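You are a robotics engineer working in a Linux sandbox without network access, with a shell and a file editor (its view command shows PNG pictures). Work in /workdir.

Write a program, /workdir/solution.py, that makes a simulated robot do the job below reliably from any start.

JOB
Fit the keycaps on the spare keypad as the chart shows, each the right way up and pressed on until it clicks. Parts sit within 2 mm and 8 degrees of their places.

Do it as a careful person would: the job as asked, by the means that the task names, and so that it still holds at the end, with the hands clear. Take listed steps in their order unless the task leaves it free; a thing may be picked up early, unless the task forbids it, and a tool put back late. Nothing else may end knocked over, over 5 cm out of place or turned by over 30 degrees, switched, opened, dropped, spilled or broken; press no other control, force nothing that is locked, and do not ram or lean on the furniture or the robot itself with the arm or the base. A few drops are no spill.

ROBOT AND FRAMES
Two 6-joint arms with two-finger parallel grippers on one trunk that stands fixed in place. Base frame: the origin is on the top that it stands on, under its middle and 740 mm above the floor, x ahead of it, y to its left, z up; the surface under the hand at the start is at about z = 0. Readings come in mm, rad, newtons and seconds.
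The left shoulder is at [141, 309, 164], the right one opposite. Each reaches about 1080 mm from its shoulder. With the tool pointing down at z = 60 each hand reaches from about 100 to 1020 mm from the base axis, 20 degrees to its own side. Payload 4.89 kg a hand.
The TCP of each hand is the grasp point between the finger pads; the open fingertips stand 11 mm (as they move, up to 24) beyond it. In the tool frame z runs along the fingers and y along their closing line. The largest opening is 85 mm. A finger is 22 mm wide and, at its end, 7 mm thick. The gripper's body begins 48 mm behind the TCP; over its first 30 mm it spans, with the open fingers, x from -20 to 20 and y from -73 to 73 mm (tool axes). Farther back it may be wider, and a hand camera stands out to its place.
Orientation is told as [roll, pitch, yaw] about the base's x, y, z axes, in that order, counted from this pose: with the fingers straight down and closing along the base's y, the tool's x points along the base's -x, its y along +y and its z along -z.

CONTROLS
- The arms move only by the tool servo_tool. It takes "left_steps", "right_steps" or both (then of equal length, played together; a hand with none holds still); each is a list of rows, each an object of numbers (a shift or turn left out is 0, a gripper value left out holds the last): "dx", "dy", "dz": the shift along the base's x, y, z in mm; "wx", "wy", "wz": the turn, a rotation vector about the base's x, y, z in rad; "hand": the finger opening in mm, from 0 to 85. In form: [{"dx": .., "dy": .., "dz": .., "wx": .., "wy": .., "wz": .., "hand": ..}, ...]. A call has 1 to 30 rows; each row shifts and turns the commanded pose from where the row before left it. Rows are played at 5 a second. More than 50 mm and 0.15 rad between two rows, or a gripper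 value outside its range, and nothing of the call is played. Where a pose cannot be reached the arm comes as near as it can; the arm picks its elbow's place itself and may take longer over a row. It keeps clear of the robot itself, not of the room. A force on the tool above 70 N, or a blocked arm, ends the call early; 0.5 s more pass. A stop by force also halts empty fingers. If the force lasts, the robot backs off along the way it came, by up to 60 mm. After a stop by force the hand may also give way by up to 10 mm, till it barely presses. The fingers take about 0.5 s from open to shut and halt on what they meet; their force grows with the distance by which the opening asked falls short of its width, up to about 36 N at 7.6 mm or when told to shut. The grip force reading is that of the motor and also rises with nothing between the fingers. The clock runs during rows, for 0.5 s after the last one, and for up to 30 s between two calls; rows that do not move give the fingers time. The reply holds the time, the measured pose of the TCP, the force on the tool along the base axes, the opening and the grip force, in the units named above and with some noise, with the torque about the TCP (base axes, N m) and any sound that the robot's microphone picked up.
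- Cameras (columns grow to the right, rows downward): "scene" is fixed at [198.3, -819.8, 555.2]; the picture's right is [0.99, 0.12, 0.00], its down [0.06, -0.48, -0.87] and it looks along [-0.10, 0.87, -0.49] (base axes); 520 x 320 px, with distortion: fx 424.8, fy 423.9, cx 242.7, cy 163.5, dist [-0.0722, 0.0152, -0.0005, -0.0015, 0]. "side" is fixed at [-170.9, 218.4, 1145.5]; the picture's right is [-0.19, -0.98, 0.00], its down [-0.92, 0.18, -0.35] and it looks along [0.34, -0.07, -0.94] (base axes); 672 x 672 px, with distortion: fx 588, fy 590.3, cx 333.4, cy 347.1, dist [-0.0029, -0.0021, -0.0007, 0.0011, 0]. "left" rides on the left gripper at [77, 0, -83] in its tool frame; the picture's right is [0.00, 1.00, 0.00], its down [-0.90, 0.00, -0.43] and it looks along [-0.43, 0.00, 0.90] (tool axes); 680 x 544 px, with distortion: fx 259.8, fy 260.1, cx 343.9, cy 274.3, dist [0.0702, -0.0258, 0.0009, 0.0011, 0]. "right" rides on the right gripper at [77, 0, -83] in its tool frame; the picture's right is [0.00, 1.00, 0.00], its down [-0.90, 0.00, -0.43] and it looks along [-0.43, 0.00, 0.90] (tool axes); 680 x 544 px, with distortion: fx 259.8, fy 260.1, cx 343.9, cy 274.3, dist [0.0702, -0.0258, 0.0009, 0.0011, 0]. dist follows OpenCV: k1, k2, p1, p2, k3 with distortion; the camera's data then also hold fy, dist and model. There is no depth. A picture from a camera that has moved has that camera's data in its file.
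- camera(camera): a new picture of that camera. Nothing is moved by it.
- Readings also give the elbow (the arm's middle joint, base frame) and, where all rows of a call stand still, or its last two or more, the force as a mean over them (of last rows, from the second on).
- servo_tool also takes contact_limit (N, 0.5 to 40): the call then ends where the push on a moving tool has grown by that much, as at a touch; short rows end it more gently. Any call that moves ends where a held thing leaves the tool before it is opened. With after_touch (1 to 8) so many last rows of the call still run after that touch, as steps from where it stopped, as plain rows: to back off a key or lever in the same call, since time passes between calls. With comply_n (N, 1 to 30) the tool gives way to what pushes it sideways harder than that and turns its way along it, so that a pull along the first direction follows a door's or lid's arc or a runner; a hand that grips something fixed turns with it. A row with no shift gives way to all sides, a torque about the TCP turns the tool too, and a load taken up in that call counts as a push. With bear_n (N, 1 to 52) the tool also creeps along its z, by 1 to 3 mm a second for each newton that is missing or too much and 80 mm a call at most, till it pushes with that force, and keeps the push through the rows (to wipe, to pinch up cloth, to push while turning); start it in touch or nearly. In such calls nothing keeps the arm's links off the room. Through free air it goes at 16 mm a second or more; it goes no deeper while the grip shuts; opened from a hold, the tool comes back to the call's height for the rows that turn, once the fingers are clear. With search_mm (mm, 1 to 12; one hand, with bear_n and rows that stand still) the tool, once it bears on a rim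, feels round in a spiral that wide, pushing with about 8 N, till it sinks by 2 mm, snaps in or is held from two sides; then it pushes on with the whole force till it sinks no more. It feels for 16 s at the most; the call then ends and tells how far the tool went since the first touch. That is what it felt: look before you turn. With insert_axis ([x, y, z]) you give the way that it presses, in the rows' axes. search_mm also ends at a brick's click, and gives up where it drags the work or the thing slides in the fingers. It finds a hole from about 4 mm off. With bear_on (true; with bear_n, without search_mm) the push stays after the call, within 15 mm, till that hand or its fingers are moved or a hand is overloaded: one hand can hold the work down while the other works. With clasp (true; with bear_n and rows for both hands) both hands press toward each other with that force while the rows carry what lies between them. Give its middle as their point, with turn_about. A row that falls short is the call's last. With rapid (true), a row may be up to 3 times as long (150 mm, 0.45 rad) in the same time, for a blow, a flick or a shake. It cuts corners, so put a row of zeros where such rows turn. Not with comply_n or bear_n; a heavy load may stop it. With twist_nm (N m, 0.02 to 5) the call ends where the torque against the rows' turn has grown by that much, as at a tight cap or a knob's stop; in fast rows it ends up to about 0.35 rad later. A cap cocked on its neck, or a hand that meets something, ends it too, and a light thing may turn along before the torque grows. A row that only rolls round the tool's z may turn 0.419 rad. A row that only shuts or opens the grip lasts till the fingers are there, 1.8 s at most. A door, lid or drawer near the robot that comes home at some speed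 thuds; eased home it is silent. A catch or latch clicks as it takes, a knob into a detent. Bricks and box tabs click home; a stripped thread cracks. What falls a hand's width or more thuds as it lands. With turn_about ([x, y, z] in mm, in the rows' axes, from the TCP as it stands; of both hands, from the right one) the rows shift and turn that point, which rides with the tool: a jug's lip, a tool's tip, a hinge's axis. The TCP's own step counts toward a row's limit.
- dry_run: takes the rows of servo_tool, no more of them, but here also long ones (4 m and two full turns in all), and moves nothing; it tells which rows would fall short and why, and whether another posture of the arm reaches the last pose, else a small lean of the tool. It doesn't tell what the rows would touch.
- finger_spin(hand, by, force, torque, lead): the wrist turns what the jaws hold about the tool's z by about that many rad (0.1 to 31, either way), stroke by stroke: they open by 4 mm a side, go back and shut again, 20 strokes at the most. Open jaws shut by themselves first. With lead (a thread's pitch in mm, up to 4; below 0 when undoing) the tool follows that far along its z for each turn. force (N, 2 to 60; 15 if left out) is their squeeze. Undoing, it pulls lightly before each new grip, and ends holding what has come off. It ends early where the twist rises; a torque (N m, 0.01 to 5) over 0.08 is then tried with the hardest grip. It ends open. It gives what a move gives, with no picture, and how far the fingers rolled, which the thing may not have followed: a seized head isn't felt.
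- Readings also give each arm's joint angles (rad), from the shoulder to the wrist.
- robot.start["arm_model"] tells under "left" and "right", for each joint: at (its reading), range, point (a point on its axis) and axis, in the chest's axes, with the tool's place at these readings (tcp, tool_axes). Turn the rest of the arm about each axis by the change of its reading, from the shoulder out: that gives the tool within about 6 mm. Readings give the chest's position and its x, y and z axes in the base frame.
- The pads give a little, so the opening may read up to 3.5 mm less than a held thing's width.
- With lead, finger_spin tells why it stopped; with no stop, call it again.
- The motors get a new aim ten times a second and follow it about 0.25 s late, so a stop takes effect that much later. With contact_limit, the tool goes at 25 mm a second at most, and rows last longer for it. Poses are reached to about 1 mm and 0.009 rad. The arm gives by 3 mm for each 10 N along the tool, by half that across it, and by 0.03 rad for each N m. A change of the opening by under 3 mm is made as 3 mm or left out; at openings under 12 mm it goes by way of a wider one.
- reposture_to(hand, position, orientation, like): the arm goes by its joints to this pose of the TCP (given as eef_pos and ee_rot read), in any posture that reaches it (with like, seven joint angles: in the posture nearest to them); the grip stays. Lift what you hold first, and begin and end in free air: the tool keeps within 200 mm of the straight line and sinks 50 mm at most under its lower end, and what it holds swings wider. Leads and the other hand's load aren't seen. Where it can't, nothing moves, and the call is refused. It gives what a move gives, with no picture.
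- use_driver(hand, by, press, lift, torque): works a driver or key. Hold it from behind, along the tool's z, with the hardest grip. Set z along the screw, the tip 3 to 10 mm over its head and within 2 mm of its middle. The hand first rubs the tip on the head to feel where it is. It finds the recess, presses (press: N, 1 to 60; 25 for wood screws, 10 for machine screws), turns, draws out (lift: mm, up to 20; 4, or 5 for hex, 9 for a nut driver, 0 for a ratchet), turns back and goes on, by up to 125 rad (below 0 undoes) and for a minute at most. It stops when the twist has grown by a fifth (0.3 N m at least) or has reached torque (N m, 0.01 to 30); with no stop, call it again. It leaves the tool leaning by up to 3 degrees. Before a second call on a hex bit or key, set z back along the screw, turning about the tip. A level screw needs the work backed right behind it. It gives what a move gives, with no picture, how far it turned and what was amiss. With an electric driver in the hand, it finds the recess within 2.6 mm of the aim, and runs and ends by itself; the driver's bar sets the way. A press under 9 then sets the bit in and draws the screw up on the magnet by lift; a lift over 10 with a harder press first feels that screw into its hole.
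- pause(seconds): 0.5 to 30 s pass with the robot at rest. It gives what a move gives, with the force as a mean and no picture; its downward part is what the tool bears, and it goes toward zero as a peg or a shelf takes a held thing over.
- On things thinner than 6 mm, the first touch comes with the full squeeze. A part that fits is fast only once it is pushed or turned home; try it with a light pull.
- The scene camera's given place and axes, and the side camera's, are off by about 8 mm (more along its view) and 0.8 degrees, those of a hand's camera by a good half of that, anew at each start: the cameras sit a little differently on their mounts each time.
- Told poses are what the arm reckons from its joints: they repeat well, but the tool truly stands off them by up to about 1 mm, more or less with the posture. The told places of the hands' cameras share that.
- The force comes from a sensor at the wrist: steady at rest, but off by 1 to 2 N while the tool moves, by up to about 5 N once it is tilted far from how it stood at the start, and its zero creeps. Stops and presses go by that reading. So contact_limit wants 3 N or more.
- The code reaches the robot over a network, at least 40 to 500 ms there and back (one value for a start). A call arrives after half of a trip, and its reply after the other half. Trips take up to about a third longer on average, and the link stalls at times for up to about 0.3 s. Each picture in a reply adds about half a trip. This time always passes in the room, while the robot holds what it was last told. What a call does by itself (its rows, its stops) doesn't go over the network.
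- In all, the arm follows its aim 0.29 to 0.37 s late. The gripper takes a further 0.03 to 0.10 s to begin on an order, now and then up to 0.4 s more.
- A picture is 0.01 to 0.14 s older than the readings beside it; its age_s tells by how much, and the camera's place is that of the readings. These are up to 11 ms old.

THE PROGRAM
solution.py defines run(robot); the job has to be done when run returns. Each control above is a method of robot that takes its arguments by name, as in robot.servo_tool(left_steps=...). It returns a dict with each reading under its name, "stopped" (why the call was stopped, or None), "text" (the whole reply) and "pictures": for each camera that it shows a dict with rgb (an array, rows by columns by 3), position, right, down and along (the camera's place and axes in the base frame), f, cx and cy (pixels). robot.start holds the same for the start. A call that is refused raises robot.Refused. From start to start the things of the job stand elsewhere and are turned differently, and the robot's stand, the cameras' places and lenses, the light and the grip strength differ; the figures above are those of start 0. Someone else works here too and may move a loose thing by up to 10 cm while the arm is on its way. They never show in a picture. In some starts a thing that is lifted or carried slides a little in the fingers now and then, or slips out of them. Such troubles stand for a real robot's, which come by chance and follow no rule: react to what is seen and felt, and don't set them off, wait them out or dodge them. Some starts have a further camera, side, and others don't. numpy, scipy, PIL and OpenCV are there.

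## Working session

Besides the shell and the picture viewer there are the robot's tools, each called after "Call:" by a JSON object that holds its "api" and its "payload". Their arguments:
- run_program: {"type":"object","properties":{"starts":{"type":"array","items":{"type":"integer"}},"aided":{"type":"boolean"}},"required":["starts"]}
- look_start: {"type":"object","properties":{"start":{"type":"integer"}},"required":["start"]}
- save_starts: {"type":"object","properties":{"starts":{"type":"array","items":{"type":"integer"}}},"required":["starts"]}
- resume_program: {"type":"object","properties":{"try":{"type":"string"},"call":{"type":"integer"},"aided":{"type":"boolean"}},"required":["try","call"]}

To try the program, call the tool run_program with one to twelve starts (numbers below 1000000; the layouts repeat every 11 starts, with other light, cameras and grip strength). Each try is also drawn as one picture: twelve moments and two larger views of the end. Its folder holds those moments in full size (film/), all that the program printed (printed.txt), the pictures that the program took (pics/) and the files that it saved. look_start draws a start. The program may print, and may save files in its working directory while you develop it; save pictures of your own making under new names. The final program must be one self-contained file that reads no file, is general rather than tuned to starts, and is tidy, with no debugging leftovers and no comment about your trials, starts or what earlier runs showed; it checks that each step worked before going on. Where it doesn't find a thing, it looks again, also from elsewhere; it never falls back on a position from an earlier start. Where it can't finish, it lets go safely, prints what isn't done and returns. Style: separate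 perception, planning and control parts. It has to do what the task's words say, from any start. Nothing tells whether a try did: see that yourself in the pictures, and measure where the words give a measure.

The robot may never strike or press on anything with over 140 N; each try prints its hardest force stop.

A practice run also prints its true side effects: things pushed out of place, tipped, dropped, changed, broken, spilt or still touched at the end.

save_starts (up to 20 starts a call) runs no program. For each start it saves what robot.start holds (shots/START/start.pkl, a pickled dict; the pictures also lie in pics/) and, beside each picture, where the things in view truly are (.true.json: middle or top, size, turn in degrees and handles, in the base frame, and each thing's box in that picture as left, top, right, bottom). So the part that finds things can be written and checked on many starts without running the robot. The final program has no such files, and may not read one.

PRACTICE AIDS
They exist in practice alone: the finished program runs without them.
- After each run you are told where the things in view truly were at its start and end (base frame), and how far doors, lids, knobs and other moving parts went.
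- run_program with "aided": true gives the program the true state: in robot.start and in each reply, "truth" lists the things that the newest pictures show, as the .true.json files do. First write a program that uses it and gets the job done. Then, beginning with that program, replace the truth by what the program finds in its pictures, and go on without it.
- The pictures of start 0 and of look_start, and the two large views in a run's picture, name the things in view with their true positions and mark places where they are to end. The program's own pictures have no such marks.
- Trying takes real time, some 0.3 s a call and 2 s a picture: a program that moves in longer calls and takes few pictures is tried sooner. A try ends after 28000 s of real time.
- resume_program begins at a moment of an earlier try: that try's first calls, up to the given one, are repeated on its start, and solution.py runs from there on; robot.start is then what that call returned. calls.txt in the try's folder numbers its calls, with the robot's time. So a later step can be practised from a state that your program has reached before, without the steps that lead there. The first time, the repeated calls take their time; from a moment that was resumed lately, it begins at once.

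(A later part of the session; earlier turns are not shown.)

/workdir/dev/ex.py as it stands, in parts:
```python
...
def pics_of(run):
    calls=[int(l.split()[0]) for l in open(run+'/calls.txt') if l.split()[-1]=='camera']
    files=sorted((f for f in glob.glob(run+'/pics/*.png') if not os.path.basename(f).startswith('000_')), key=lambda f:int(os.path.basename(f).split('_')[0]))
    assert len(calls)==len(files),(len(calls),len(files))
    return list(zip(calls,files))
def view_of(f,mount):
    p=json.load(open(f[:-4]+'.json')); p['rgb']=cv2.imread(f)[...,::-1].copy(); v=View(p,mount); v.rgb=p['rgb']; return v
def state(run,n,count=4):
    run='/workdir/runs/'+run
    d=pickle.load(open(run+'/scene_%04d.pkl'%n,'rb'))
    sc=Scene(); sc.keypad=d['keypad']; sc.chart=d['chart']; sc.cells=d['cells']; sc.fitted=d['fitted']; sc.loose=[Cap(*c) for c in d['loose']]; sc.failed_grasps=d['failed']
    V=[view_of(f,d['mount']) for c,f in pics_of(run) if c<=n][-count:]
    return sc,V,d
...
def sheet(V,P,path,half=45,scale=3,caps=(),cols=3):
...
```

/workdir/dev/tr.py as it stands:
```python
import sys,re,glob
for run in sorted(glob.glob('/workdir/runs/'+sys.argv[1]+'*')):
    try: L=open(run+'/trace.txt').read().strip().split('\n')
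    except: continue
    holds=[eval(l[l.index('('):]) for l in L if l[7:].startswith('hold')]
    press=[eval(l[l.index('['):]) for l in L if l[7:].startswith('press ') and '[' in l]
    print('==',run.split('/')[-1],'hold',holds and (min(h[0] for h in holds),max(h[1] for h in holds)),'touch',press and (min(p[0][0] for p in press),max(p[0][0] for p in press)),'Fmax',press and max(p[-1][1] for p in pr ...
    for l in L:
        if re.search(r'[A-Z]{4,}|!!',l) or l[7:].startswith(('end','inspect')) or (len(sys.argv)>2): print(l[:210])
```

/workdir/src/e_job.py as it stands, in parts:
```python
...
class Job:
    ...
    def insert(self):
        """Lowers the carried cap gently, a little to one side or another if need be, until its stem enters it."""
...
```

Call:
{"api": "run_program", "payload": {"starts": [71,72,73,74,75,76,77,78,79,80,81]}}

```text
start 71: the program ran to its end; ended at 1031 s after 658 calls; force stops 0; side effects: none; picture: runs/023_start71/film.png
truly, at the start (base frame, mm): seven keycap middle [16.0, -220.0, 7.0], turned -88.0 degrees; eight keycap middle [85.0, 306.0, 7.0], turned 147.0 degrees; nine keycap middle [72.0, -1.0, 7.0], turned 178.0 degrees; four keycap middle [261.0, 288.0, 7.0], turned 116.0 degrees; five keycap middle [212.0, -248.0, 7.0], turned -36.0 degrees; six keycap middle [11.0, 152.0, 7.0], turned -51.0 degrees; one keycap middle [323.0, 281.0, 7.0], turned -29.0 degrees; two keycap middle [31.0, -313.0, 7.0], turned -110.0 degrees; three keycap middle [99.0, 266.0, 7.0], turned -11.0 degrees; clear keycap middle [164.0, 203.0, 7.0], turned 23.0 degrees; delete keycap middle [61.0, -113.0, 7.0], turned 143.0 degrees; double zero keycap middle [157.0, -131.0, 7.0], turned 48.0 degrees; zero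 keycap middle [116.0, 123.0, 7.0], turned -63.0 degrees; enter keycap middle [282.0, -133.0, 7.0], turned -138.0 degrees; keypad chart middle [454.0, 23.0, 133.0], turned -99.0 degrees
truly, at the end (base frame, mm): seven keycap middle [206.0, 29.0, 33.0], turned -89.0 degrees; eight keycap middle [206.0, 4.0, 33.0], turned -90.0 degrees; nine keycap middle [206.0, -20.0, 33.0], turned -90.0 degrees; four keycap middle [181.0, 30.0, 33.0], turned -90.0 degrees; five keycap middle [181.0, 4.0, 33.0], turned -89.0 degrees; six keycap middle [181.0, -20.0, 33.0], turned -90.0 degrees; one keycap middle [156.0, 29.0, 33.0], turned -89.0 degrees; two keycap middle [156.0, 4.0, 33.0], turned -92.0 degrees; three keycap middle [156.0, -20.0, 33.0], turned -89.0 degrees; clear keycap middle [206.0, -46.0, 33.0], turned -90.0 degrees; delete keycap middle [181.0, -45.0, 33.0], turned -90.0 degrees; double zero keycap middle [131.0, -21.0, 33.0], turned -91.0 degrees; zero keycap middle [131.0, 17.0, 33.0], turned -91.0 degrees; enter keycap middle [143.0, -45.0, 33.0], turned -90.0 degrees; keypad chart middle [454.0, 23.0, 133.0], turned -99.0 degrees
All keycaps are fitted.

start 72: the program ran to its end; ended at 849 s after 593 calls; force stops 0; side effects: none; picture: runs/023_start72/film.png
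truly, at the start (base frame, mm): seven keycap middle [43.0, -193.0, 7.0], turned -28.0 degrees; eight keycap middle [44.0, 172.0, 7.0], turned -78.0 degrees; nine keycap middle [71.0, -87.0, 7.0], turned -141.0 degrees; four keycap middle [126.0, 226.0, 7.0], turned 44.0 degrees; five keycap middle [-5.0, -209.0, 7.0], turned 153.0 degrees; six keycap middle [-26.0, 93.0, 7.0], turned -80.0 degrees; one keycap middle [112.0, 296.0, 7.0], turned -137.0 degrees; two keycap middle [-13.0, -330.0, 7.0], turned 31.0 degrees; three keycap middle [97.0, 106.0, 7.0], turned -49.0 degrees; clear keycap middle [227.0, 189.0, 7.0], turned 100.0 degrees; delete keycap middle [169.0, -305.0, 7.0], turned 154.0 degrees; double zero keycap middle [97.0, -239.0, 7.0], turned 94.0 degrees; zero keycap middle [294.0, 216.0, 7.0], turned -118.0 degrees; enter keycap middle [137.0, -153.0, 7.0], turned 12.0 degrees; keypad chart middle [395.0, -84.0, 133.0], turned -73.0 degrees
truly, at the end (base frame, mm): seven keycap middle [206.0, 30.0, 33.0], turned -88.0 degrees; eight keycap middle [206.0, 5.0, 33.0], turned -90.0 degrees; nine keycap middle [206.0, -20.0, 33.0], turned -91.0 degrees; four keycap middle [181.0, 30.0, 33.0], turned -90.0 degrees; five keycap middle [181.0, 4.0, 33.0], turned -89.0 degrees; six keycap middle [181.0, -21.0, 33.0], turned -90.0 degrees; one keycap middle [156.0, 30.0, 33.0], turned -88.0 degrees; two keycap middle [156.0, 5.0, 33.0], turned -90.0 degrees; three keycap middle [156.0, -21.0, 33.0], turned -91.0 degrees; clear keycap middle [206.0, -45.0, 33.0], turned -90.0 degrees; delete keycap middle [181.0, -45.0, 33.0], turned -90.0 degrees; double zero keycap middle [131.0, -21.0, 33.0], turned -90.0 degrees; zero keycap middle [131.0, 17.0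, 33.0], turned -90.0 degrees; enter keycap middle [143.0, -45.0, 33.0], turned -90.0 degrees; keypad chart middle [395.0, -84.0, 133.0], turned -73.0 degrees
All keycaps are fitted.

start 73: the program ran to its end; ended at 832 s after 538 calls; force stops 0; side effects: none; picture: runs/023_start73/film.png
truly, at the start (base frame, mm): seven keycap middle [3.0, -183.0, 7.0], turned 85.0 degrees; eight keycap middle [81.0, 234.0, 7.0], turned 93.0 degrees; nine keycap middle [231.0, -150.0, 7.0], turned 145.0 degrees; four keycap middle [72.0, 106.0, 7.0], turned -87.0 degrees; five keycap middle [83.0, -270.0, 7.0], turned 179.0 degrees; six keycap middle [-19.0, 199.0, 7.0], turned 44.0 degrees; one keycap middle [217.0, 232.0, 7.0], turned 14.0 degrees; two keycap middle [127.0, -254.0, 7.0], turned 117.0 degrees; three keycap middle [-8.0, 252.0, 7.0], turned 165.0 degrees; clear keycap middle [165.0, 155.0, 7.0], turned 23.0 degrees; delete keycap middle [224.0, -214.0, 7.0], turned 177.0 degrees; double zero keycap middle [98.0, -212.0, 7.0], turned 166.0 degrees; zero keycap middle [223.0, 129.0, 7.0], turned 175.0 degrees; enter keycap middle [319.0, -269.0, 7.0], turned -52.0 degrees; keypad chart middle [438.0, 53.0, 133.0], turned -82.0 degrees
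truly, at the end (base frame, mm): seven keycap middle [206.0, 29.0, 33.0], turned -88.0 degrees; eight keycap middle [206.0, 5.0, 33.0], turned -91.0 degrees; nine keycap middle [206.0, -20.0, 33.0], turned -90.0 degrees; four keycap middle [181.0, 29.0, 33.0], turned -90.0 degrees; five keycap middle [181.0, 5.0, 33.0], turned -90.0 degrees; six keycap middle [181.0, -20.0, 33.0], turned -90.0 degrees; one keycap middle [156.0, 29.0, 33.0], turned -89.0 degrees; two keycap middle [156.0, 4.0, 33.0], turned -90.0 degrees; three keycap middle [156.0, -21.0, 33.0], turned -89.0 degrees; clear keycap middle [206.0, -45.0, 33.0], turned -90.0 degrees; delete keycap middle [181.0, -45.0, 33.0], turned -91.0 degrees; double zero keycap middle [131.0, -21.0, 33.0], turned -90.0 degrees; zero keycap middle [131.0, 17.0, 33.0], turned -90.0 degrees; enter keycap middle [143.0, -45.0, 33.0], turned -90.0 degrees; keypad chart middle [438.0, 53.0, 133.0], turned -82.0 degrees
All keycaps are fitted.

start 74: the program ran to its end; ended at 674 s after 529 calls; force stops 0; side effects: none; picture: runs/023_start74/film.png
truly, at the start (base frame, mm): seven keycap middle [31.0, -227.0, 7.0], turned -92.0 degrees; eight keycap middle [81.0, 230.0, 7.0], turned -98.0 degrees; nine keycap middle [254.0, -104.0, 7.0], turned -59.0 degrees; four keycap middle [142.0, 239.0, 7.0], turned -31.0 degrees; five keycap middle [261.0, -229.0, 7.0], turned -174.0 degrees; six keycap middle [47.0, 116.0, 7.0], turned -106.0 degrees; one keycap middle [98.0, 169.0, 7.0], turned -142.0 degrees; two keycap middle [133.0, -194.0, 7.0], turned 31.0 degrees; clear keycap middle [242.0, 139.0, 7.0], turned 54.0 degrees; delete keycap middle [211.0, -121.0, 7.0], turned 99.0 degrees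; double zero keycap middle [19.0, -136.0, 7.0], turned -75.0 degrees; zero keycap middle [258.0, 200.0, 7.0], turned 40.0 degrees; enter keycap middle [191.0, -263.0, 7.0], turned -166.0 degrees; keypad chart middle [431.0, -52.0, 133.0], turned -101.0 degrees
truly, at the end (base frame, mm): seven keycap middle [206.0, 29.0, 33.0], turned -89.0 degrees; eight keycap middle [206.0, 4.0, 33.0], turned -90.0 degrees; nine keycap middle [206.0, -21.0, 33.0], turned -90.0 degrees; four keycap middle [181.0, 29.0, 33.0], turned -91.0 degrees; five keycap middle [181.0, 5.0, 33.0], turned -90.0 degrees; six keycap middle [181.0, -20.0, 33.0], turned -91.0 degrees; one keycap middle [156.0, 29.0, 33.0], turned -92.0 degrees; two keycap middle [156.0, 4.0, 33.0], turned -90.0 degrees; three keycap middle [156.0, -20.0, 33.0], turned -90.0 degrees; clear keycap middle [206.0, -46.0, 33.0], turned -89.0 degrees; delete keycap middle [181.0, -45.0, 33.0], turned -90.0 degrees; double zero keycap middle [131.0, -21.0, 33.0], turned -89.0 degrees; zero keycap middle [131.0, 17.0, 33.0], turned -90.0 degrees; enter keycap middle [143.0, -46.0, 33.0], turned -90.0 degrees; keypad chart middle [431.0, -52.0, 133.0], turned -101.0 degrees
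All keycaps are fitted.

start 75: the program ran to its end; ended at 1438 s after 771 calls; force stops 0; side effects: none; picture: runs/023_start75/film.png
truly, at the start (base frame, mm): seven keycap middle [29.0, -174.0, 7.0], turned -143.0 degrees; eight keycap middle [71.0, 277.0, 7.0], turned 104.0 degrees; nine keycap middle [299.0, -2.0, 7.0], turned 35.0 degrees; four keycap middle [230.0, 238.0, 7.0], turned -99.0 degrees; five keycap middle [71.0, -103.0, 7.0], turned -106.0 degrees; six keycap middle [4.0, 204.0, 7.0], turned 140.0 degrees; two keycap middle [96.0, -189.0, 7.0], turned 51.0 degrees; clear keycap middle [121.0, 201.0, 7.0], turned -169.0 degrees; delete keycap middle [228.0, -7.0, 7.0], turned 41.0 degrees; double zero keycap middle [61.0, 61.0, 7.0], turned -23.0 degrees; zero keycap middle [214.0, 314.0, 7.0], turned -24.0 degrees; enter keycap middle [224.0, -118.0, 7.0], turned -26.0 degrees; keypad chart middle [461.0, 63.0, 133.0], turned -93.0 degrees
truly, at the end (base frame, mm): seven keycap middle [206.0, 129.0, 33.0], turned -90.0 degrees; eight keycap middle [206.0, 105.0, 33.0], turned -91.0 degrees; nine keycap middle [206.0, 79.0, 33.0], turned -91.0 degrees; four keycap middle [181.0, 130.0, 33.0], turned -90.0 degrees; five keycap middle [181.0, 104.0, 33.0], turned -89.0 degrees; six keycap middle [181.0, 80.0, 33.0], turned -89.0 degrees; one keycap middle [156.0, 129.0, 33.0], turned -90.0 degrees; two keycap middle [156.0, 104.0, 33.0], turned -91.0 degrees; three keycap middle [156.0, 79.0, 33.0], turned -89.0 degrees; clear keycap middle [206.0, 55.0, 33.0], turned -89.0 degrees; delete keycap middle [181.0, 55.0, 33.0], turned -89.0 degrees; double zero keycap middle [131.0, 80.0, 33.0], turned -91.0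 degrees; zero keycap middle [131.0, 117.0, 33.0], turned -90.0 degrees; enter keycap middle [143.0, 54.0, 33.0], turned -90.0 degrees; keypad chart middle [461.0, 63.0, 133.0], turned -93.0 degrees
All keycaps are fitted.

start 76: the program ran to its end; ended at 961 s after 643 calls; force stops 0; side effects: none; picture: runs/023_start76/film.png
truly, at the start (base frame, mm): seven keycap middle [120.0, -162.0, 7.0], turned -74.0 degrees; eight keycap middle [35.0, 313.0, 7.0], turned -51.0 degrees; nine keycap middle [79.0, -127.0, 7.0], turned 57.0 degrees; four keycap middle [84.0, 91.0, 7.0], turned -83.0 degrees; five keycap middle [156.0, -258.0, 7.0], turned -54.0 degrees; six keycap middle [42.0, 69.0, 7.0], turned 176.0 degrees; one keycap middle [116.0, 288.0, 7.0], turned 79.0 degrees; two keycap middle [33.0, -255.0, 7.0], turned -28.0 degrees; three keycap middle [42.0, 258.0, 7.0], turned -100.0 degrees; clear keycap middle [141.0, 122.0, 7.0], turned -1.0 degrees; delete keycap middle [211.0, -243.0, 7.0], turned 1.0 degrees; double zero keycap middle [-32.0, -115.0, 7.0], turned -56.0 degrees; zero keycap middle [214.0, 203.0, 7.0], turned -43.0 degrees; enter keycap middle [246.0, -148.0, 7.0], turned 22.0 degrees; keypad chart middle [447.0, -83.0, 133.0], turned -104.0 degrees
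truly, at the end (base frame, mm): seven keycap middle [206.0, 29.0, 33.0], turned -90.0 degrees; eight keycap middle [206.0, 4.0, 33.0], turned -90.0 degrees; nine keycap middle [206.0, -21.0, 33.0], turned -90.0 degrees; four keycap middle [181.0, 30.0, 33.0], turned -90.0 degrees; five keycap middle [181.0, 4.0, 33.0], turned -90.0 degrees; six keycap middle [181.0, -21.0, 33.0], turned -90.0 degrees; one keycap middle [156.0, 29.0, 33.0], turned -90.0 degrees; two keycap middle [156.0, 5.0, 33.0], turned -92.0 degrees; three keycap middle [156.0, -21.0, 33.0], turned -90.0 degrees; clear keycap middle [206.0, -45.0, 33.0], turned -89.0 degrees; delete keycap middle [181.0, -46.0, 33.0], turned -90.0 degrees; double zero keycap middle [131.0, -20.0, 33.0], turned -90.0 degrees; zero keycap middle [131.0, 17.0, 33.0], turned -90.0 degrees; enter keycap middle [143.0, -45.0, 33.0], turned -90.0 degrees; keypad chart middle [447.0, -83.0, 133.0], turned -104.0 degrees
All keycaps are fitted.

start 77: the program ran to its end; ended at 815 s after 600 calls; force stops 0; side effects: none; picture: runs/023_start77/film.png
truly, at the start (base frame, mm): seven keycap middle [26.0, -231.0, 7.0], turned -1.0 degrees; eight keycap middle [-2.0, 303.0, 7.0], turned 102.0 degrees; nine keycap middle [87.0, -132.0, 7.0], turned -67.0 degrees; four keycap middle [186.0, 197.0, 7.0], turned 109.0 degrees; five keycap middle [139.0, -181.0, 7.0], turned -116.0 degrees; six keycap middle [30.0, 154.0, 7.0], turned 24.0 degrees; one keycap middle [218.0, 266.0, 7.0], turned 125.0 degrees; two keycap middle [67.0, -309.0, 7.0], turned 55.0 degrees; three keycap middle [82.0, 201.0, 7.0], turned -124.0 degrees; clear keycap middle [243.0, 98.0, 7.0], turned 63.0 degrees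; delete keycap middle [68.0, -252.0, 7.0], turned 99.0 degrees; double zero keycap middle [130.0, -235.0, 7.0], turned 112.0 degrees; zero keycap middle [345.0, 274.0, 7.0], turned -27.0 degrees; enter keycap middle [234.0, -254.0, 7.0], turned -150.0 degrees; keypad chart middle [449.0, -80.0, 133.0], turned -105.0 degrees
truly, at the end (base frame, mm): seven keycap middle [206.0, 30.0, 33.0], turned -90.0 degrees; eight keycap middle [206.0, 5.0, 33.0], turned -90.0 degrees; nine keycap middle [206.0, -20.0, 33.0], turned -91.0 degrees; four keycap middle [181.0, 30.0, 33.0], turned -90.0 degrees; five keycap middle [181.0, 4.0, 33.0], turned -90.0 degrees; six keycap middle [181.0, -20.0, 33.0], turned -91.0 degrees; one keycap middle [156.0, 29.0, 33.0], turned -88.0 degrees; two keycap middle [156.0, 4.0, 33.0], turned -90.0 degrees; three keycap middle [156.0, -21.0, 33.0], turned -91.0 degrees; clear keycap middle [206.0, -46.0, 33.0], turned -90.0 degrees; delete keycap middle [181.0, -45.0, 33.0], turned -90.0 degrees; double zero keycap middle [131.0, -20.0, 33.0], turned -90.0 degrees; zero keycap middle [131.0, 17.0, 33.0], turned -90.0 degrees; enter keycap middle [143.0, -45.0, 33.0], turned -90.0 degrees; keypad chart middle [449.0, -80.0, 133.0], turned -105.0 degrees
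All keycaps are fitted.

start 78: the program ran to its end; ended at 794 s after 577 calls; force stops 0; side effects: none; picture: runs/023_start78/film.png
truly, at the start (base frame, mm): seven keycap middle [12.0, -116.0, 7.0], turned -94.0 degrees; eight keycap middle [142.0, 193.0, 7.0], turned -28.0 degrees; nine keycap middle [124.0, -192.0, 7.0], turned 55.0 degrees; four keycap middle [281.0, 199.0, 7.0], turned -46.0 degrees; five keycap middle [167.0, -249.0, 7.0], turned 145.0 degrees; six keycap middle [56.0, 107.0, 7.0], turned -149.0 degrees; one keycap middle [170.0, 263.0, 7.0], turned 141.0 degrees; two keycap middle [83.0, -259.0, 7.0], turned -153.0 degrees; three keycap middle [-28.0, 74.0, 7.0], turned 124.0 degrees; clear keycap middle [292.0, 44.0, 7.0], turned 79.0 degrees; delete keycap middle [200.0, -204.0, 7.0], turned 179.0 degrees; double zero keycap middle [138.0, -147.0, 7.0], turned 32.0 degrees; zero keycap middle [233.0, 148.0, 7.0], turned 144.0 degrees; enter keycap middle [343.0, -253.0, 7.0], turned 46.0 degrees; keypad chart middle [461.0, 57.0, 133.0], turned -98.0 degrees
truly, at the end (base frame, mm): seven keycap middle [206.0, 29.0, 33.0], turned -90.0 degrees; eight keycap middle [206.0, 5.0, 33.0], turned -90.0 degrees; nine keycap middle [206.0, -21.0, 33.0], turned -90.0 degrees; four keycap middle [181.0, 29.0, 33.0], turned -90.0 degrees; five keycap middle [181.0, 5.0, 33.0], turned -89.0 degrees; six keycap middle [181.0, -21.0, 33.0], turned -90.0 degrees; one keycap middle [156.0, 29.0, 33.0], turned -90.0 degrees; two keycap middle [156.0, 4.0, 33.0], turned -90.0 degrees; three keycap middle [156.0, -20.0, 33.0], turned -90.0 degrees; clear keycap middle [206.0, -46.0, 33.0], turned -90.0 degrees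; delete keycap middle [181.0, -46.0, 33.0], turned -92.0 degrees; double zero keycap middle [131.0, -21.0, 33.0], turned -90.0 degrees; zero keycap middle [131.0, 17.0, 33.0], turned -90.0 degrees; enter keycap middle [143.0, -45.0, 33.0], turned -90.0 degrees; keypad chart middle [461.0, 57.0, 133.0], turned -98.0 degrees
All keycaps are fitted.

start 79: the program ran to its end; ended at 867 s after 623 calls; force stops 0; side effects: none; picture: runs/023_start79/film.png
truly, at the start (base frame, mm): eight keycap middle [99.0, 90.0, 7.0], turned 177.0 degrees; nine keycap middle [85.0, -194.0, 7.0], turned -67.0 degrees; four keycap middle [250.0, 192.0, 7.0], turned -104.0 degrees; five keycap middle [165.0, -331.0, 7.0], turned -130.0 degrees; six keycap middle [70.0, -110.0, 7.0], turned 143.0 degrees; one keycap middle [88.0, 173.0, 7.0], turned 60.0 degrees; two keycap middle [175.0, -428.0, 7.0], turned 61.0 degrees; three keycap middle [107.0, 240.0, 7.0], turned -52.0 degrees; clear keycap middle [101.0, 39.0, 7.0], turned -12.0 degrees; delete keycap middle [115.0, -269.0, 7.0], turned -26.0 degrees; double zero keycap middle [-5.0, -148.0, 7.0], turned -79.0 degrees; zero keycap middle [192.0, 124.0, 7.0], turned 137.0 degrees; enter keycap middle [197.0, -258.0, 7.0], turned 28.0 degrees; keypad chart middle [350.0, -175.0, 133.0], turned -84.0 degrees
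truly, at the end (base frame, mm): seven keycap middle [206.0, -70.0, 33.0], turned -90.0 degrees; eight keycap middle [206.0, -96.0, 33.0], turned -90.0 degrees; nine keycap middle [206.0, -120.0, 33.0], turned -90.0 degrees; four keycap middle [181.0, -70.0, 33.0], turned -88.0 degrees; five keycap middle [181.0, -95.0, 33.0], turned -90.0 degrees; six keycap middle [181.0, -120.0, 33.0], turned -90.0 degrees; one keycap middle [156.0, -71.0, 33.0], turned -90.0 degrees; two keycap middle [156.0, -95.0, 33.0], turned -91.0 degrees; three keycap middle [156.0, -120.0, 33.0], turned -90.0 degrees; clear keycap middle [206.0, -145.0, 33.0], turned -89.0 degrees; delete keycap middle [181.0, -146.0, 33.0], turned -90.0 degrees; double zero keycap middle [131.0, -121.0, 33.0], turned -90.0 degrees; zero keycap middle [131.0, -83.0, 33.0], turned -90.0 degrees; enter keycap middle [143.0, -145.0, 33.0], turned -90.0 degrees; keypad chart middle [350.0, -175.0, 133.0], turned -84.0 degrees
All keycaps are fitted.

start 80: the program ran to its end; ended at 1493 s after 911 calls; force stops 0; side effects: none; picture: runs/023_start80/film.png
truly, at the start (base frame, mm): seven keycap middle [14.0, -269.0, 7.0], turned 150.0 degrees; eight keycap middle [176.0, 262.0, 7.0], turned 110.0 degrees; nine keycap middle [98.0, -85.0, 7.0], turned 3.0 degrees; four keycap middle [245.0, 262.0, 7.0], turned -72.0 degrees; five keycap middle [276.0, -351.0, 7.0], turned -74.0 degrees; six keycap middle [84.0, 140.0, 7.0], turned -41.0 degrees; one keycap middle [48.0, 244.0, 7.0], turned 126.0 degrees; two keycap middle [-32.0, -210.0, 7.0], turned 96.0 degrees; three keycap middle [10.0, 307.0, 7.0], turned 99.0 degrees; clear keycap middle [37.0, 77.0, 7.0], turned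 -52.0 degrees; delete keycap middle [143.0, -223.0, 7.0], turned -87.0 degrees; double zero keycap middle [86.0, -185.0, 7.0], turned -76.0 degrees; zero keycap middle [283.0, 152.0, 7.0], turned -16.0 degrees; enter keycap middle [191.0, -281.0, 7.0], turned -171.0 degrees; keypad chart middle [449.0, 44.0, 133.0], turned -87.0 degrees
truly, at the end (base frame, mm): seven keycap middle [206.0, 30.0, 33.0], turned -90.0 degrees; eight keycap middle [206.0, 5.0, 33.0], turned -88.0 degrees; nine keycap middle [206.0, -21.0, 33.0], turned -88.0 degrees; four keycap middle [181.0, 29.0, 33.0], turned -90.0 degrees; five keycap middle [181.0, 5.0, 33.0], turned -89.0 degrees; six keycap middle [181.0, -20.0, 33.0], turned -89.0 degrees; one keycap middle [156.0, 29.0, 33.0], turned -90.0 degrees; two keycap middle [156.0, 4.0, 33.0], turned -90.0 degrees; three keycap middle [156.0, -21.0, 33.0], turned -90.0 degrees; clear keycap middle [206.0, -46.0, 33.0], turned -91.0 degrees; delete keycap middle [181.0, -46.0, 33.0], turned -90.0 degrees; double zero keycap middle [131.0, -21.0, 33.0], turned -90.0 degrees; zero keycap middle [131.0, 17.0, 33.0], turned -90.0 degrees; enter keycap middle [143.0, -46.0, 33.0], turned -91.0 degrees; keypad chart middle [449.0, 44.0, 133.0], turned -87.0 degrees
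All keycaps are fitted.

start 81: the program ran to its end; ended at 881 s after 589 calls; force stops 0; side effects: none; picture: runs/023_start81/film.png
truly, at the start (base frame, mm): seven keycap middle [57.0, -77.0, 7.0], turned -7.0 degrees; eight keycap middle [102.0, 181.0, 7.0], turned -101.0 degrees; nine keycap middle [188.0, -163.0, 7.0], turned -37.0 degrees; four keycap middle [206.0, 224.0, 7.0], turned -81.0 degrees; five keycap middle [168.0, -315.0, 7.0], turned 170.0 degrees; six keycap middle [9.0, 74.0, 7.0], turned 64.0 degrees; one keycap middle [170.0, 266.0, 7.0], turned -114.0 degrees; two keycap middle [48.0, -216.0, 7.0], turned 124.0 degrees; three keycap middle [-1.0, 125.0, 7.0], turned 122.0 degrees; clear keycap middle [73.0, 71.0, 7.0], turned -31.0 degrees; delete keycap middle [248.0, -267.0, 7.0], turned -68.0 degrees; double zero keycap middle [73.0, -123.0, 7.0], turned 141.0 degrees; zero keycap middle [196.0, 126.0, 7.0], turned -110.0 degrees; enter keycap middle [299.0, -206.0, 7.0], turned 176.0 degrees; keypad chart middle [434.0, 31.0, 133.0], turned -93.0 degrees
truly, at the end (base frame, mm): seven keycap middle [206.0, 30.0, 33.0], turned -90.0 degrees; eight keycap middle [206.0, 4.0, 33.0], turned -89.0 degrees; nine keycap middle [206.0, -21.0, 33.0], turned -91.0 degrees; four keycap middle [181.0, 30.0, 33.0], turned -90.0 degrees; five keycap middle [181.0, 4.0, 33.0], turned -89.0 degrees; six keycap middle [181.0, -21.0, 33.0], turned -90.0 degrees; one keycap middle [156.0, 30.0, 33.0], turned -90.0 degrees; two keycap middle [156.0, 5.0, 33.0], turned -90.0 degrees; three keycap middle [156.0, -21.0, 33.0], turned -90.0 degrees; clear keycap middle [206.0, -45.0, 33.0], turned -90.0 degrees;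 delete keycap middle [181.0, -45.0, 33.0], turned -90.0 degrees; double zero keycap middle [131.0, -21.0, 33.0], turned -90.0 degrees; zero keycap middle [131.0, 17.0, 33.0], turned -90.0 degrees; enter keycap middle [143.0, -45.0, 33.0], turned -90.0 degrees; keypad chart middle [434.0, 31.0, 133.0], turned -93.0 degrees
All keycaps are fitted.
```

```bash
cd /workdir && python dev/tr.py 023 | cut -c1-170; grep -c "" runs/023_start80/trace.txt
```

```text
== 023_start71 hold (0.94, 0.9) touch (1.5, 1.8) Fmax 23.3
 144 l LOOK ENT(0.98) [ 282.8 -132.9    7. ] tilt 0 -> ENT(0.94) [ 282.6 -133.1    7. ] tilt 0
 162 l SET DOWN ENT(1.00) [ 280. -120.    7.] tilt 0 rpy [  0.   -0.2 -90.2]
 360 l take 2(0.98) [  30.9 -312.8    7. ] tilt 0 rpy [   0.  -22. -110.] INDIRECT 74 w 20.0 20.0 
 368 l SET DOWN 2(1.00) [  70. -240.    7.] tilt 0 rpy [  0.  -22.  -89.8]
 413 l take 9(0.96) [72.2 -1.7  7. ] tilt 0 rpy [ 0.  30.  -1.7] INDIRECT 96 w 20.0 20.0 
 423 l SET DOWN 9(1.00) [ 100. -120.    7.] tilt 0 rpy [-0.4 30.5 -0.4]
 570 r REFUSED [ 96.3 299.   37.9] [ -0.1 -22.1 146.7]
 573 r REFUSED [ 95.6 299.6  28.4] [  0.  -30.  146.7]
 576 r REFUSED [ 78.6 295.5  37.6] [  0.1 -22.   56.7]
 579 r REFUSED [ 76.7 291.7  47.6] [ -0.1 -14.9  56.6]
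 582 r REFUSED [ 79.3 296.2  28.4] [ -0.  -30.   56.7]
 585 r REFUSED [100.5 296.4  47.7] [  0.  -15.  146.6]
 590 r REFUSED [ 79.3 296.2  28.4] [  0.   30.  236.7]
 601 r REFUSED [ 95.3 299.6  28.4] [  0.   30.  -33.2]
 615 r take 8(0.99) [ 85.3 306.    7. ] tilt 0 rpy [ -0.   45.  -33.3] INDIRECT 91 w 20.0 20.0 
 623 r SET DOWN 8(1.00) [130. 270.   7.] tilt 0 rpy [ 0.1 45.1  0.3]
 656 r inspect [] worst (0.99, 0.3)
 658 r end 1031.2 missing []
== 023_start72 hold (0.96, 0.6) touch (1.6, 2.6) Fmax 23.1
 453 l take 2(0.99) [ -13.1 -330.7    7. ] tilt 0 rpy [ -0.  -22.  -59.3] INDIRECT 62 w 19.9 20.0 
 461 l SET DOWN 2(1.00) [  40. -240.    7.] tilt 0 rpy [ -0.1 -21.9  -0.2]
 551 r take 1(0.97) [111.4 296.7   7. ] tilt 0 rpy [  0.  -15.  132.6] INDIRECT 55 w 19.9 20.0 
 559 r SET DOWN 1(1.00) [130. 270.   7.] tilt 0 rpy [ -0.2 -15.1  90.1]
 591 r inspect [] worst (0.97, 0.3)
 593 r end 849.3 missing []
== 023_start73 hold (0.96, 0.7) touch (1.6, 2.0) Fmax 38.3
 536 r inspect [] worst (0.98, 0.1)
 538 r end 831.7 missing []
== 023_start74 hold (0.94, 0.9) touch (1.6, 2.2) Fmax 23.8
 527 r inspect [] worst (0.98, 0.5)
 529 r end 673.7 missing []
== 023_start75 hold (0.96, 0.8) touch (1.4, 1.7) Fmax 36.7
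 319 l take 00(0.98) [60.1 61.6  7. ] tilt 0 rpy [   0.   -15.  -113.1] INDIRECT 89 w 20.0 20.0 
 327 l SET DOWN 00(1.00) [ 40. 120.   7.] tilt 0 rpy [  -0.1  -14.9 -179.9]
 344 l SLID (0.97, 1.6)
 352 l SET DOWN 00(1.00) [ 40. 120.   7.] tilt 0 rpy [   0.    -0.5 -180. ]
 539 r take 8(0.97) [ 70.9 276.7   7. ] tilt 0 rpy [  0.  -15.  103.9] INDIRECT 55 w 20.0 20.0 
 547 r SET DOWN 8(1.00) [ 70. 240.   7.] tilt 0 rpy [ -0.1 -14.5  89.8]
 596 r take 3(0.99) [148.3 361.8   7. ] tilt 0 rpy [  0.  -22.  167.4] INDIRECT 76 w 20.0 20.0 
 604 r SET DOWN 3(1.00) [190. 330.   7.] tilt 0 rpy [ -0.3 -22.4 180.3]
 618 r !! Dropped in fit 3 slipped out of the fingers [178.4 249.2  82.1  -0.   -0.    1.6]
 636 r EXAMINE 3 [226.9 229.9   7. ] (15, 15, 6) -> 3(1.00) [227.6 229.6   7. ] tilt 180
 636 r SEARCHED table 3 [178.4 249.2  82.1] ['3(1.00) [227.6 229.6   7. ] tilt 180']
 648 r EXAMINE 3 [227.6 229.6   7. ] (15, 15, 6) -> 3(1.00) [227.7 229.8   7. ] tilt 179
 658 r take 3(1.00) [227.7 229.8   7. ] tilt 179 rpy [  0.  -37.  -20.2] INDIRECT 232 w 20.0 20.0 
 666 r SET DOWN 3(1.00) [100. 240.  10.] tilt 90 rpy [ 0.5 53.2  0.4]
 675 r REFUSED [ 59.6 295.3  88.8] [  0.  -31.5  70.7]
 682 r REFUSED [ 28.3 297.8  88.6] [  0.  -31.5  59.9]
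 682 r REFUSED [ 37.1 295.4  88.6] [  0.  -31.5  60. ]
 688 r EXAMINE 3 [100. 240.  10.] (15, 15, 6) -> 3(1.00) [100.1 239.8  10. ] tilt 90
 700 r take 3(1.00) [100.1 239.8  10. ] tilt 90 rpy [  0.  -37.   -0.5] INDIRECT 87 w 20.0 20.0 
 708 r SET DOWN 3(1.00) [ 40. 240.   7.] tilt 0 rpy [ 0.3 53.3  0.3]
 712 r REFUSED [ 26.6 283.8 103.9] [ -0.  -31.5  69.7]
 720 r REFUSED [  4.3 291.4  85.3] [  0.3 -31.8  84.6]
 730 r REFUSED [ 82.8 257.  129.1] [ -0.  -31.5  53.7]
 735 r EXAMINE 3 [ 40. 240.   7.] (15, 15, 6) -> 3(1.00) [ 40.8 240.1   7. ] tilt 0
 769 r inspect [] worst (0.98, 0.2)
 771 r end 1437.3 missing []
== 023_start76 hold (0.93, 0.7) touch (1.0, 1.4) Fmax 37.8
 208 l LOOK ENT(0.93) [ 245.8 -149.3    7. ] tilt 0 -> ENT(0.93) [ 245.5 -147.9    7. ] tilt 0
 226 l SET DOWN ENT(1.00) [ 250. -150.    7.] tilt 0 rpy [  0.1  -0.2 -90.1]
 356 l LOOK ENT(0.97) [ 249.9 -149.2    7. ] tilt 0 -> ENT(0.94) [ 250.1 -149.4    7. ] tilt 0
 368 l !! Dropped in set_down ENT slipped out of the fingers [ 250.  -149.5   71.8   -0.    -0.    -1.6]
 374 l SEARCHED table ENT [ 250.  -149.5   71.8] ['ENT(0.95) [ 250.8 -149.7    7. ] tilt 0']
 386 l EXAMINE ENT [ 250.8 -149.7    7. ] (15, 15, 6) -> ENT(1.00) [ 250.5 -149.7    7. ] tilt 0
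 435 l take 6(0.96) [42.3 70.1  7. ] tilt 0 rpy [  0.  -15.  -93.5] INDIRECT 55 w 20.1 20.0 
 443 l SET DOWN 6(1.00) [ 40. 120.   7.] tilt 0 rpy [   0.1  -14.9 -179.9]
 589 r REFUSED [ 17.  299.1  47.3] [  0.1 -21.9  38.7]
 599 r take 8(0.98) [ 34.6 313.4   7. ] tilt 0 rpy [ -0.  -30.   38.8] INDIRECT 101 w 20.1 20.0 
 607 r SET DOWN 8(1.00) [ 40. 240.   7.] tilt 0 rpy [ -0.1 -30.1   0.2]
 641 r inspect [] worst (0.96, 0.1)
 643 r end 961.2 missing []
== 023_start77 hold (0.97, 0.6) touch (1.4, 2.1) Fmax 37.2
 422 l take 2(0.99) [  66.5 -309.8    7. ] tilt 0 rpy [   0.   -22.  -125.4] INDIRECT 74 w 20.0 20.0 
 430 l SET DOWN 2(1.00) [ 130. -270.    7.] tilt 0 rpy [  0.2 -22.1 -90.1]
 554 r take 8(0.99) [ -0.9 302.8   7. ] tilt 0 rpy [  0.  -15.  101.5] INDIRECT 55 w 20.0 20.0 
 562 r SET DOWN 8(1.00) [ 40. 240.   7.] tilt 0 rpy [  0.2 -14.8  90.1]
 598 r inspect [] worst (0.99, 0.0)
 600 r end 815.4 missing []
== 023_start78 hold (0.96, 0.8) touch (1.6, 2.3) Fmax 23.0
 400 l take 3(0.96) [-28.1  74.2   7. ] tilt 0 rpy [  0.  -15.  -55.6] INDIRECT 55 w 19.9 20.0 
 408 l SET DOWN 3(1.00) [ 40. 120.   7.] tilt 0 rpy [  0.2 -15.   -0.1]
 575 r inspect [] worst (0.98, 0.0)
 577 r end 793.6 missing []
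== 023_start79 hold (0.94, 0.8) touch (1.3, 1.9) Fmax 34.8
 349 l take 7(0.99) [   6.4 -298.     7. ] tilt 0 rpy [  0.  -15.  -78.5] INDIRECT 55 w 19.9 20.0 
 357 l SET DOWN 7(1.00) [  40. -240.    7.] tilt 0 rpy [  0.1 -15.  -89.8]
 397 l take 6(0.99) [  69.8 -110.     7. ] tilt 0 rpy [  0.    0.  -37.4] INDIRECT 79 w 19.9 20.0 
 405 l SET DOWN 6(1.00) [  40. -180.    7.] tilt 0 rpy [  0.1   0.1 -90. ]
 522 r take 5(0.98) [ 164.9 -331.5    7. ] tilt 0 rpy [ 0.  30.  49.3] INDIRECT 70 w 19.9 20.0 
 530 r SET DOWN 5(1.00) [  40. -150.    7.] tilt 0 rpy [ 0.1 30.2 -0.1]
 576 r take 2(0.99) [ 174.6 -427.8    7. ] tilt 0 rpy [  0.   45.  -29.3] INDIRECT 91 w 19.9 20.0 
 576 r REFUSED [  -5.1 -150.    55.3] [  0.   44.6 180. ]
 576 r REFUSED [  -5.1 -120.    55.3] [  0.   44.6 180. ]
 576 r REFUSED [160.   44.9  55.3] [  0.   44.6 -90. ]
 576 r REFUSED [190.  105.1  55.3] [ 0.  44.6 90. ]
 588 r SET DOWN 2(1.00) [160.  60.   7.] tilt 0 rpy [ 0.4 44.5 90.5]
 621 r inspect [] worst (0.98, 0.2)
 623 r end 867.4 missing []
== 023_start80 hold (0.94, 0.5) touch (1.4, 1.8) Fmax 38.0
  93 l !! Dropped in fit 6 slipped out of the fingers [130.8  60.7  81.4  -0.    0.   -1.1]
 116 l EXAMINE 6 [161.9   0.   38. ] (85, 85, 12) -> None
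 134 l EXAMINE 6 [ 42.4 189.1   7. ] (15, 15, 6) -> 6(1.00) [ 41.7 188.9   7. ] tilt 179
 134 l SEARCHED table 6 [130.8  60.7  81.4] ['6(1.00) [ 41.7 188.9   7. ] tilt 179']
 236 l LOOK ENT(0.96) [ 191. -281.    7.] tilt 0 -> ENT(0.93) [ 190.4 -280.9    7. ] tilt 0
 254 l SET DOWN ENT(1.00) [ 190. -270.    7.] tilt 0 rpy [ -0.1   0.2 -89.8]
 361 l LOOK ENT(1.00) [ 190. -270.    7.] tilt 0 -> ENT(0.92) [ 190.  -269.9    7. ] tilt 0
 379 l SET DOWN ENT(1.00) [ 190. -270.    7.] tilt 0 rpy [ -0.1   0.  -90.1]
 384 l LOOK ENT(1.00) [ 190. -270.    7.] tilt 0 -> ENT(0.94) [ 190.3 -269.8    7. ] tilt 0
 400 l SET DOWN ENT(1.00) [ 190. -270.    7.] tilt 0 rpy [ -0.1  -0.1 -90.1]
 405 l LOOK ENT(1.00) [ 190. -270.    7.] tilt 0 -> ENT(0.93) [ 190.1 -270.4    7. ] tilt 0
 423 l SET DOWN ENT(1.00) [ 190. -270.    7.] tilt 0 rpy [ -0.1  -0.2 -90.1]
 428 l LOOK ENT(1.00) [ 190. -270.    7.] tilt 0 -> ENT(0.93) [ 190.4 -271.2    7. ] tilt 0
 446 l SET DOWN ENT(1.00) [ 190. -270.    7.] tilt 0 rpy [  0.2   0.  -90. ]
 451 l LOOK ENT(1.00) [ 190. -270.    7.] tilt 0 -> ENT(0.93) [ 189.6 -270.3    7. ] tilt 0
 469 l SET DOWN ENT(1.00) [ 190. -270.    7.] tilt 0 rpy [  0.2   0.  -90. ]
 474 l LOOK ENT(1.00) [ 190. -270.    7.] tilt 0 -> ENT(0.92) [ 189.5 -269.6    7. ] tilt 0
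 486 l !! Dropped in set_down ENT slipped out of the fingers [ 189.5 -270.4   71.1   -0.    -0.    -1.6]
 492 l SEARCHED table ENT [ 189.5 -270.4   71.1] ['ENT(0.95) [ 193.4 -258.9    7. ] tilt 0']
 527 l LOOK CLR(0.97) [37.3 76.7  7. ] tilt 0 -> None
 561 l REFUSED [ 14.9 109.4  85.6] [  0.  -31.5 -30. ]
 573 l EXAMINE 6 [ 41.7 188.9   7. ] (15, 15, 6) -> 6(1.00) [ 41.7 188.8   7. ] tilt 180
 574 l REFUSED [ 75.9 166.7  59.9] [   0.   -37.  -212.9]
 586 l take 6(1.00) [ 41.7 188.8   7. ] tilt 180 rpy [  0.   45.  -32.9] INDIRECT 235 w 19.9 20.0 
 594 l SET DOWN 6(1.00) [100. 150.  10.] tilt 90 rpy [ -0.3 -45.4   0.2]
 608 l EXAMINE 6 [100. 150.  10.] (15, 15, 6) -> 6(1.00) [100.8 149.8  10. ] tilt 90
 618 l take 6(1.00) [100.8 149.8  10. ] tilt 90 rpy [   0.   -37.  -180.1] INDIRECT 87 w 19.9 20.0 
 626 l SET DOWN 6(1.00) [160. 150.   7.] tilt 0 rpy [   0.2   52.9 -180. ]
 642 l EXAMINE 6 [160. 150.   7.] (15, 15, 6) -> 6(1.00) [159.8 150.3   7. ] tilt 0
 795 r EXAMINE ENT [ 193.4 -258.9    7. ] (15, 15, 6) -> ENT(1.00) [ 193.7 -259.2    7. ] tilt 0
 810 r take ENT(0.96) [ 193.5 -258.9    7. ] tilt 0 rpy [ 0.  15.  51.2] INDIRECT 55 w 19.9 20.0 
 818 r SET DOWN ENT(1.00) [ 220. -210.    7.] tilt 0 rpy [ 0.1 15.1 90.1]
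 864 r take 3(0.95) [ 10.4 306.8   7. ] tilt 0 rpy [  0.  -15.   99.3] INDIRECT 58 w 19.9 20.0 
 872 r SET DOWN 3(1.00) [ 40. 240.   7.] tilt 0 rpy [ -0.1 -15.2  89.9]
 909 r inspect [] worst (0.96, 0.3)
 911 r end 1493.0 missing []
== 023_start81 hold (0.97, 0.8) touch (1.4, 2.2) Fmax 24.3
 383 l take 6(0.99) [ 8.2 74.4  7. ] tilt 0 rpy [   0.   -15.  -116.1] INDIRECT 55 w 19.9 20.0 
 391 l SET DOWN 6(1.00) [ 40. 120.   7.] tilt 0 rpy [   0.1  -14.9 -179.9]
 443 l take CLR(0.98) [72.1 71.1  7. ] tilt 0 rpy [-12.    0.  -30.8] INDIRECT 119 w 20.7 21.2 
 451 l SET DOWN CLR(1.00) [ 70. 120.   7.] tilt 0 rpy [ 0.3 -0.5 -0.4]
 587 r inspect [] worst (0.98, 0.2)
 589 r end 881.0 missing []
91
```

```bash
cd /workdir && cat src/b2_legends.py | cut -c1-200 | grep -v '^    "[A-Za-z0-9+/=]\{60,\}' ; cat dev/sol.py; cat > tmp/ent.py <<'E'
import sys; sys.path.insert(0,'/workdir/dev')
from ex import *
sc,V,d=state('023_start80',573)
run='/workdir/runs/023_start80'
P=pics_of(run)
V=[view_of(f,d['mount']) for c,f in P if c in (236,361,384,405,428,451)]
print([c for c,f in P if 200<c<540])
sheet(V,[190,-272,14],'/workdir/tmp/ent.png',half=60,scale=3)
E
OMP_NUM_THREADS=1 python tmp/ent.py
```

```text
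# ---- The legends ----

# One-bit PNG of the legends side by side, in the order of NAMES: 18 mm square each, 6 pixels to the mm.
LEGEND_SHEET = """
iVBORw0KGgoAAAANSUhEUgAABegAAABsAQAAAAA5pG9ZAAAI7klEQVR42u1bTYrkyBX+Qil3alF0aVmLgZRvUDsPGLrkE/gKdYReDmYgA3vhXnnmAoa+
yahMg2fnOoAXwjSmluqmwKpGqTcLKaX3QvGkUFfT44UeVJLKULz/v3hSARtssMEGG6yCY/H1aN1YdnFZPx/hnhohi+VL1fDdEBGV7MbDeHFDRFwFlwOO
SyJi+CUtIvsMviMAwBV2/EeO8Dtc6Ltv0+Fr7iy9zj10JrT2wO2zub8FmN4MY8VYKZgDibZgRg2kjsScVgJcPZt7C2Q+PQEvIARzQLf6i7k9I61rdmcX
D1Ss5d5IDV1I5XDBHAXreK+0XZJWPiLZFd8B2OPbtdxH0ge4qdOp6f1GwsQ/BLR8TyKMZ8862wO4mrGawkDc//XAtZZ9pkeqPiVoGRbv171TGbuS+0Tq
MQ8NzRjrfSqZUM8GqjlQTMkvRq2WLnxMlgFiTc3fLHpcp/h15o7Ozm38uMvJjqCckABv/SvpRC8pi+ZoLswU7jPczfnDIA4dTcY9WqeT4jTcVwEAawju
uF89pd5oXuc5eT5yJXBUJ375Z7lZ2Phk/pCzlUeFYIY8Zyb6+ZHRixGvk6HjnriHXIsb3n+SxAlKeDfSp+6Hbx+MMRibJUELRTtw/hFAgved7ffh3Oct
qpEVwVP9VrZReaulRdEs5hKLEZm/4iio99QEP9gIwN87pHXTdXRlQH/cYD9WaHL6viNXN9WiQRyvjpwnUCvT2Ij9psHlgPBAwLHpO1HctDgQbloAe2r3
FXCgBsCBKhiial94dW+buVRdaItmJt23Wl7OhZVGxaSdR/V+lXR/GXYAMrxEBCRJBmBHVLwC6gNRM+BtGKVmzk51UKPg4IjVFa6cygwdRSq9U+opMx3G
iHEwJpAHaOUJkXDamWiqw6tExDqhrJOBtUm5Z3tuTcduNI04zERKzBfjmdsqrT0o3F3loLzaY5leqdP6W3Lrt2F6SoL6H48GrJL8pUfZsyatEzhOXcyZ
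2YzTy842eUVIqU3C+gk4PA5sGXy4YETukHCHLpEBFdB6Io9Orm2JM8xFmzlRW1V1ERLyB37D9v7YOfNdDgBFBpxMdq7pOQB8SJ7ifnvFKXw/oytRarNW
86OJVWjRCjlPadEgfeeBVSxlTPWs92bGOUWpzfU+mlQUpWGylZ5U3Hj2177wq+dz9mIeFxe7ZsafZX/RLlEZNdHlroYVodpTBSmMeTuTR3ZWPU8yK1W4
zRqtXOeK9K0iXbQqMTiNQq2fxA+NarI0x3MhopH7KCieurtZpzSpu+NcKW/KndU6jUtbc/tlHnMmjYx/Mo7Pm3DdC/hWL0mxOuGz0grV6Ea8lW7DQoH5
QAD3rAONOZZ4/oSf+pNGK6W+XhiAZBPkMVPHat3v9IIqQ/DCv0CyXr98ueC21XBE6GSOd2QHbw7hvvannXTSUlj+RWCuxE12xGyc2HEuf2e9gZhTKPdG
DWIKThFar9wsT1ZKnyuWv+32RgGkK78nykahcIuvCR0TzteuYm4qtM7vG6iNwr/SOR5Lse12nvF8sbWuFk8YvgNJyw1on/htH2dmeLHDTqr7Xqq3d8wF
6uRzdE8m13unzLFS7rX/Du4EPPQAULIO+cVk8B100vh5IG0wSRdMcb9hD+RE8yyJFsGufopxOXhvE1ytUsXzI8DY2GsKA0Kl+FGCN4zo/QLxh0i1yDnn
LDWsVkkQh1a0xTykPwm34pUhpT+xdPQImk2b/55ir1k0LOs+c6IoFqEY+QWrdZ5aHqonfLTcmv1FfSbSmr7Q+tPeMvc5BYwXFs7bJJTB5tUw6XyaUOLa
nudRS7XFtgGjDS0he7ORbE15v1woSo3c7Ft8Zpc2p6dEC3emgLwOGMc1gzJtDgBxO9eCpHNtTvNsufKZH4zribE0ceZWvITl/kjr7kbxanxhqH1eVkzk
i8efrxpHyVVolxY2d52f3jDz2WrWpZN+6HD9DXZUA2UKIL/tavRLWAxPGs5RS8EnsnVK1SK90fEXZ/Ev/8PWbmwNUA1Dr3tnqqXoUUiHPc+qcSK2WhaL
9y9xL2YisFXJ1P7poIBoKXen2kD1yZgIp5CcZebbKJ+prfND6a8mkTYgGGNez/BkA/NRpffAZ+2U0VkQcfKt3STVnFd51Mah2U5nONI0Gs03IuNBmVBG
nXSl3CwjsyLwc62N1ySQABXbWZZjn3Yqww+cDz3Zomm7o0/bmaHCyZjsH8D3OKVjr6U+L7CnUB+OxXfxjKhUHd3YQTv2J6Dq3yp7wqcnA+AOMfCO0m6a
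xoi/GXVf6NXWLbUzKr0StyVaUoyFpqJzANa4LVoAd50jGbZfTw1Rz6MMzlwptde40LJfidtRxYWR6mB2tZFYYjOrAxrUeLWmM+n1UtwI22ZsneeLP95f
azY6/PBa8PvTyLLqKwBen5ltwoqDBw5E7NH8kb/8eUlEIzX3bdLjQMkQf0HgIK4uObtHgXBP55dVd0RU9Z/BEE07GTtpcy38o5nAA2WqH7mvBuItgKr/
XMf9zEQrW4PH8tRJgUm4HH8r+8913NchI8VzxioCmKp1bktXU/loqgKw69+qa1YcLGYah1a5ytyK1vgkK3oBVlTHjvt2RaSTnrsaNhARLLZOa1r7hLzH
CcA9Pq3lnlbEShvS3pO4yt3mvmKWeBwHoe8BPLpvqARErVVfQJzAo750L9zrXpe+9G0ik4E90F/B/duwSQfps7tG6vituBJ+LuOSVsSoxv0DnoImNrlL
rR6HYhwFHnDSjmE/8hvrj19kFlPIzDiY70aURjjv6LFB8d55FY8hvJHIOS2DDTbYYIMNNthggw20Fq2DahyBDJ2ZWNrrS5crl8p1uwTsKwCmfNd1yEYM
jVLeJ8ulRF9KVy5drdolBUsuiag9/B7rnnimv5ZzqIJNnuP6pz1LsGrs8+Ug+rpabL8m9+3/eb6J/GfntVD+6tyfJywqVF+O7OLsq3JnGeOuanl60P+D
7JGnZ1/u/WfZl4K/fJP+7TxGP5ZAXPaK2ddH+t9f//tqcWbxqrp4d3t+YXDXEW6wwQYbbLDBBhts8JnwCxuXUo9QbpOEAAAAAElFTkSuQmCC
"""
LEGENDS = dict(zip(NAMES, np.hsplit(
    cv2.imdecode(np.frombuffer(base64.b64decode(LEGEND_SHEET), np.uint8), cv2.IMREAD_GRAYSCALE) / 255.0, len(NAMES))))
DARK_LEGENDS = ("DEL", "ENT")


def legend_shades(name, places, blur):
    """How light the top of a cap looks at places (x, y) when it is blurred by that many mm."""
    picture = cv2.GaussianBlur(LEGENDS[name], (0, 0), 6 * blur, borderType=cv2.BORDER_CONSTANT)
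    ink = map_coordinates(picture, [53.5 - 6 * places[..., 1], 53.5 + 6 * places[..., 0]], order=1)
    return -ink if name in DARK_LEGENDS else ink


@functools.cache
def legend_pattern(name, blur, scale=1.0, height=CAP_HEIGHT / 2):
    axis = np.linspace(-8.4, 8.4, 33 if blur < 0.6 else 22)
    places = grid(axis, axis)
    return Pattern(np.column_stack([places * scale, np.full(len(places), height)]), legend_shades(name, places, blur), True)


def pattern_as_seen(name, view, point):
    return legend_pattern(name, round(min(PICTURE_BLUR * view.pixel_size(point), 1.5), 1))


import glob,os,sys
sys.path.insert(0,'/workdir/dev')
from u import load,save,json,pickle
_src=''.join(open(f).read() for f in sorted(glob.glob('/workdir/src/*.py')))
open('/workdir/tmp/built.py','w').write(_src)
sys.path.insert(0,'/workdir/tmp')
from built import *
import built, time
[204, 217, 236, 259, 276, 295, 310, 329, 342, 361, 384, 405, 428, 451, 474, 492, 495, 508, 527, 531]
```

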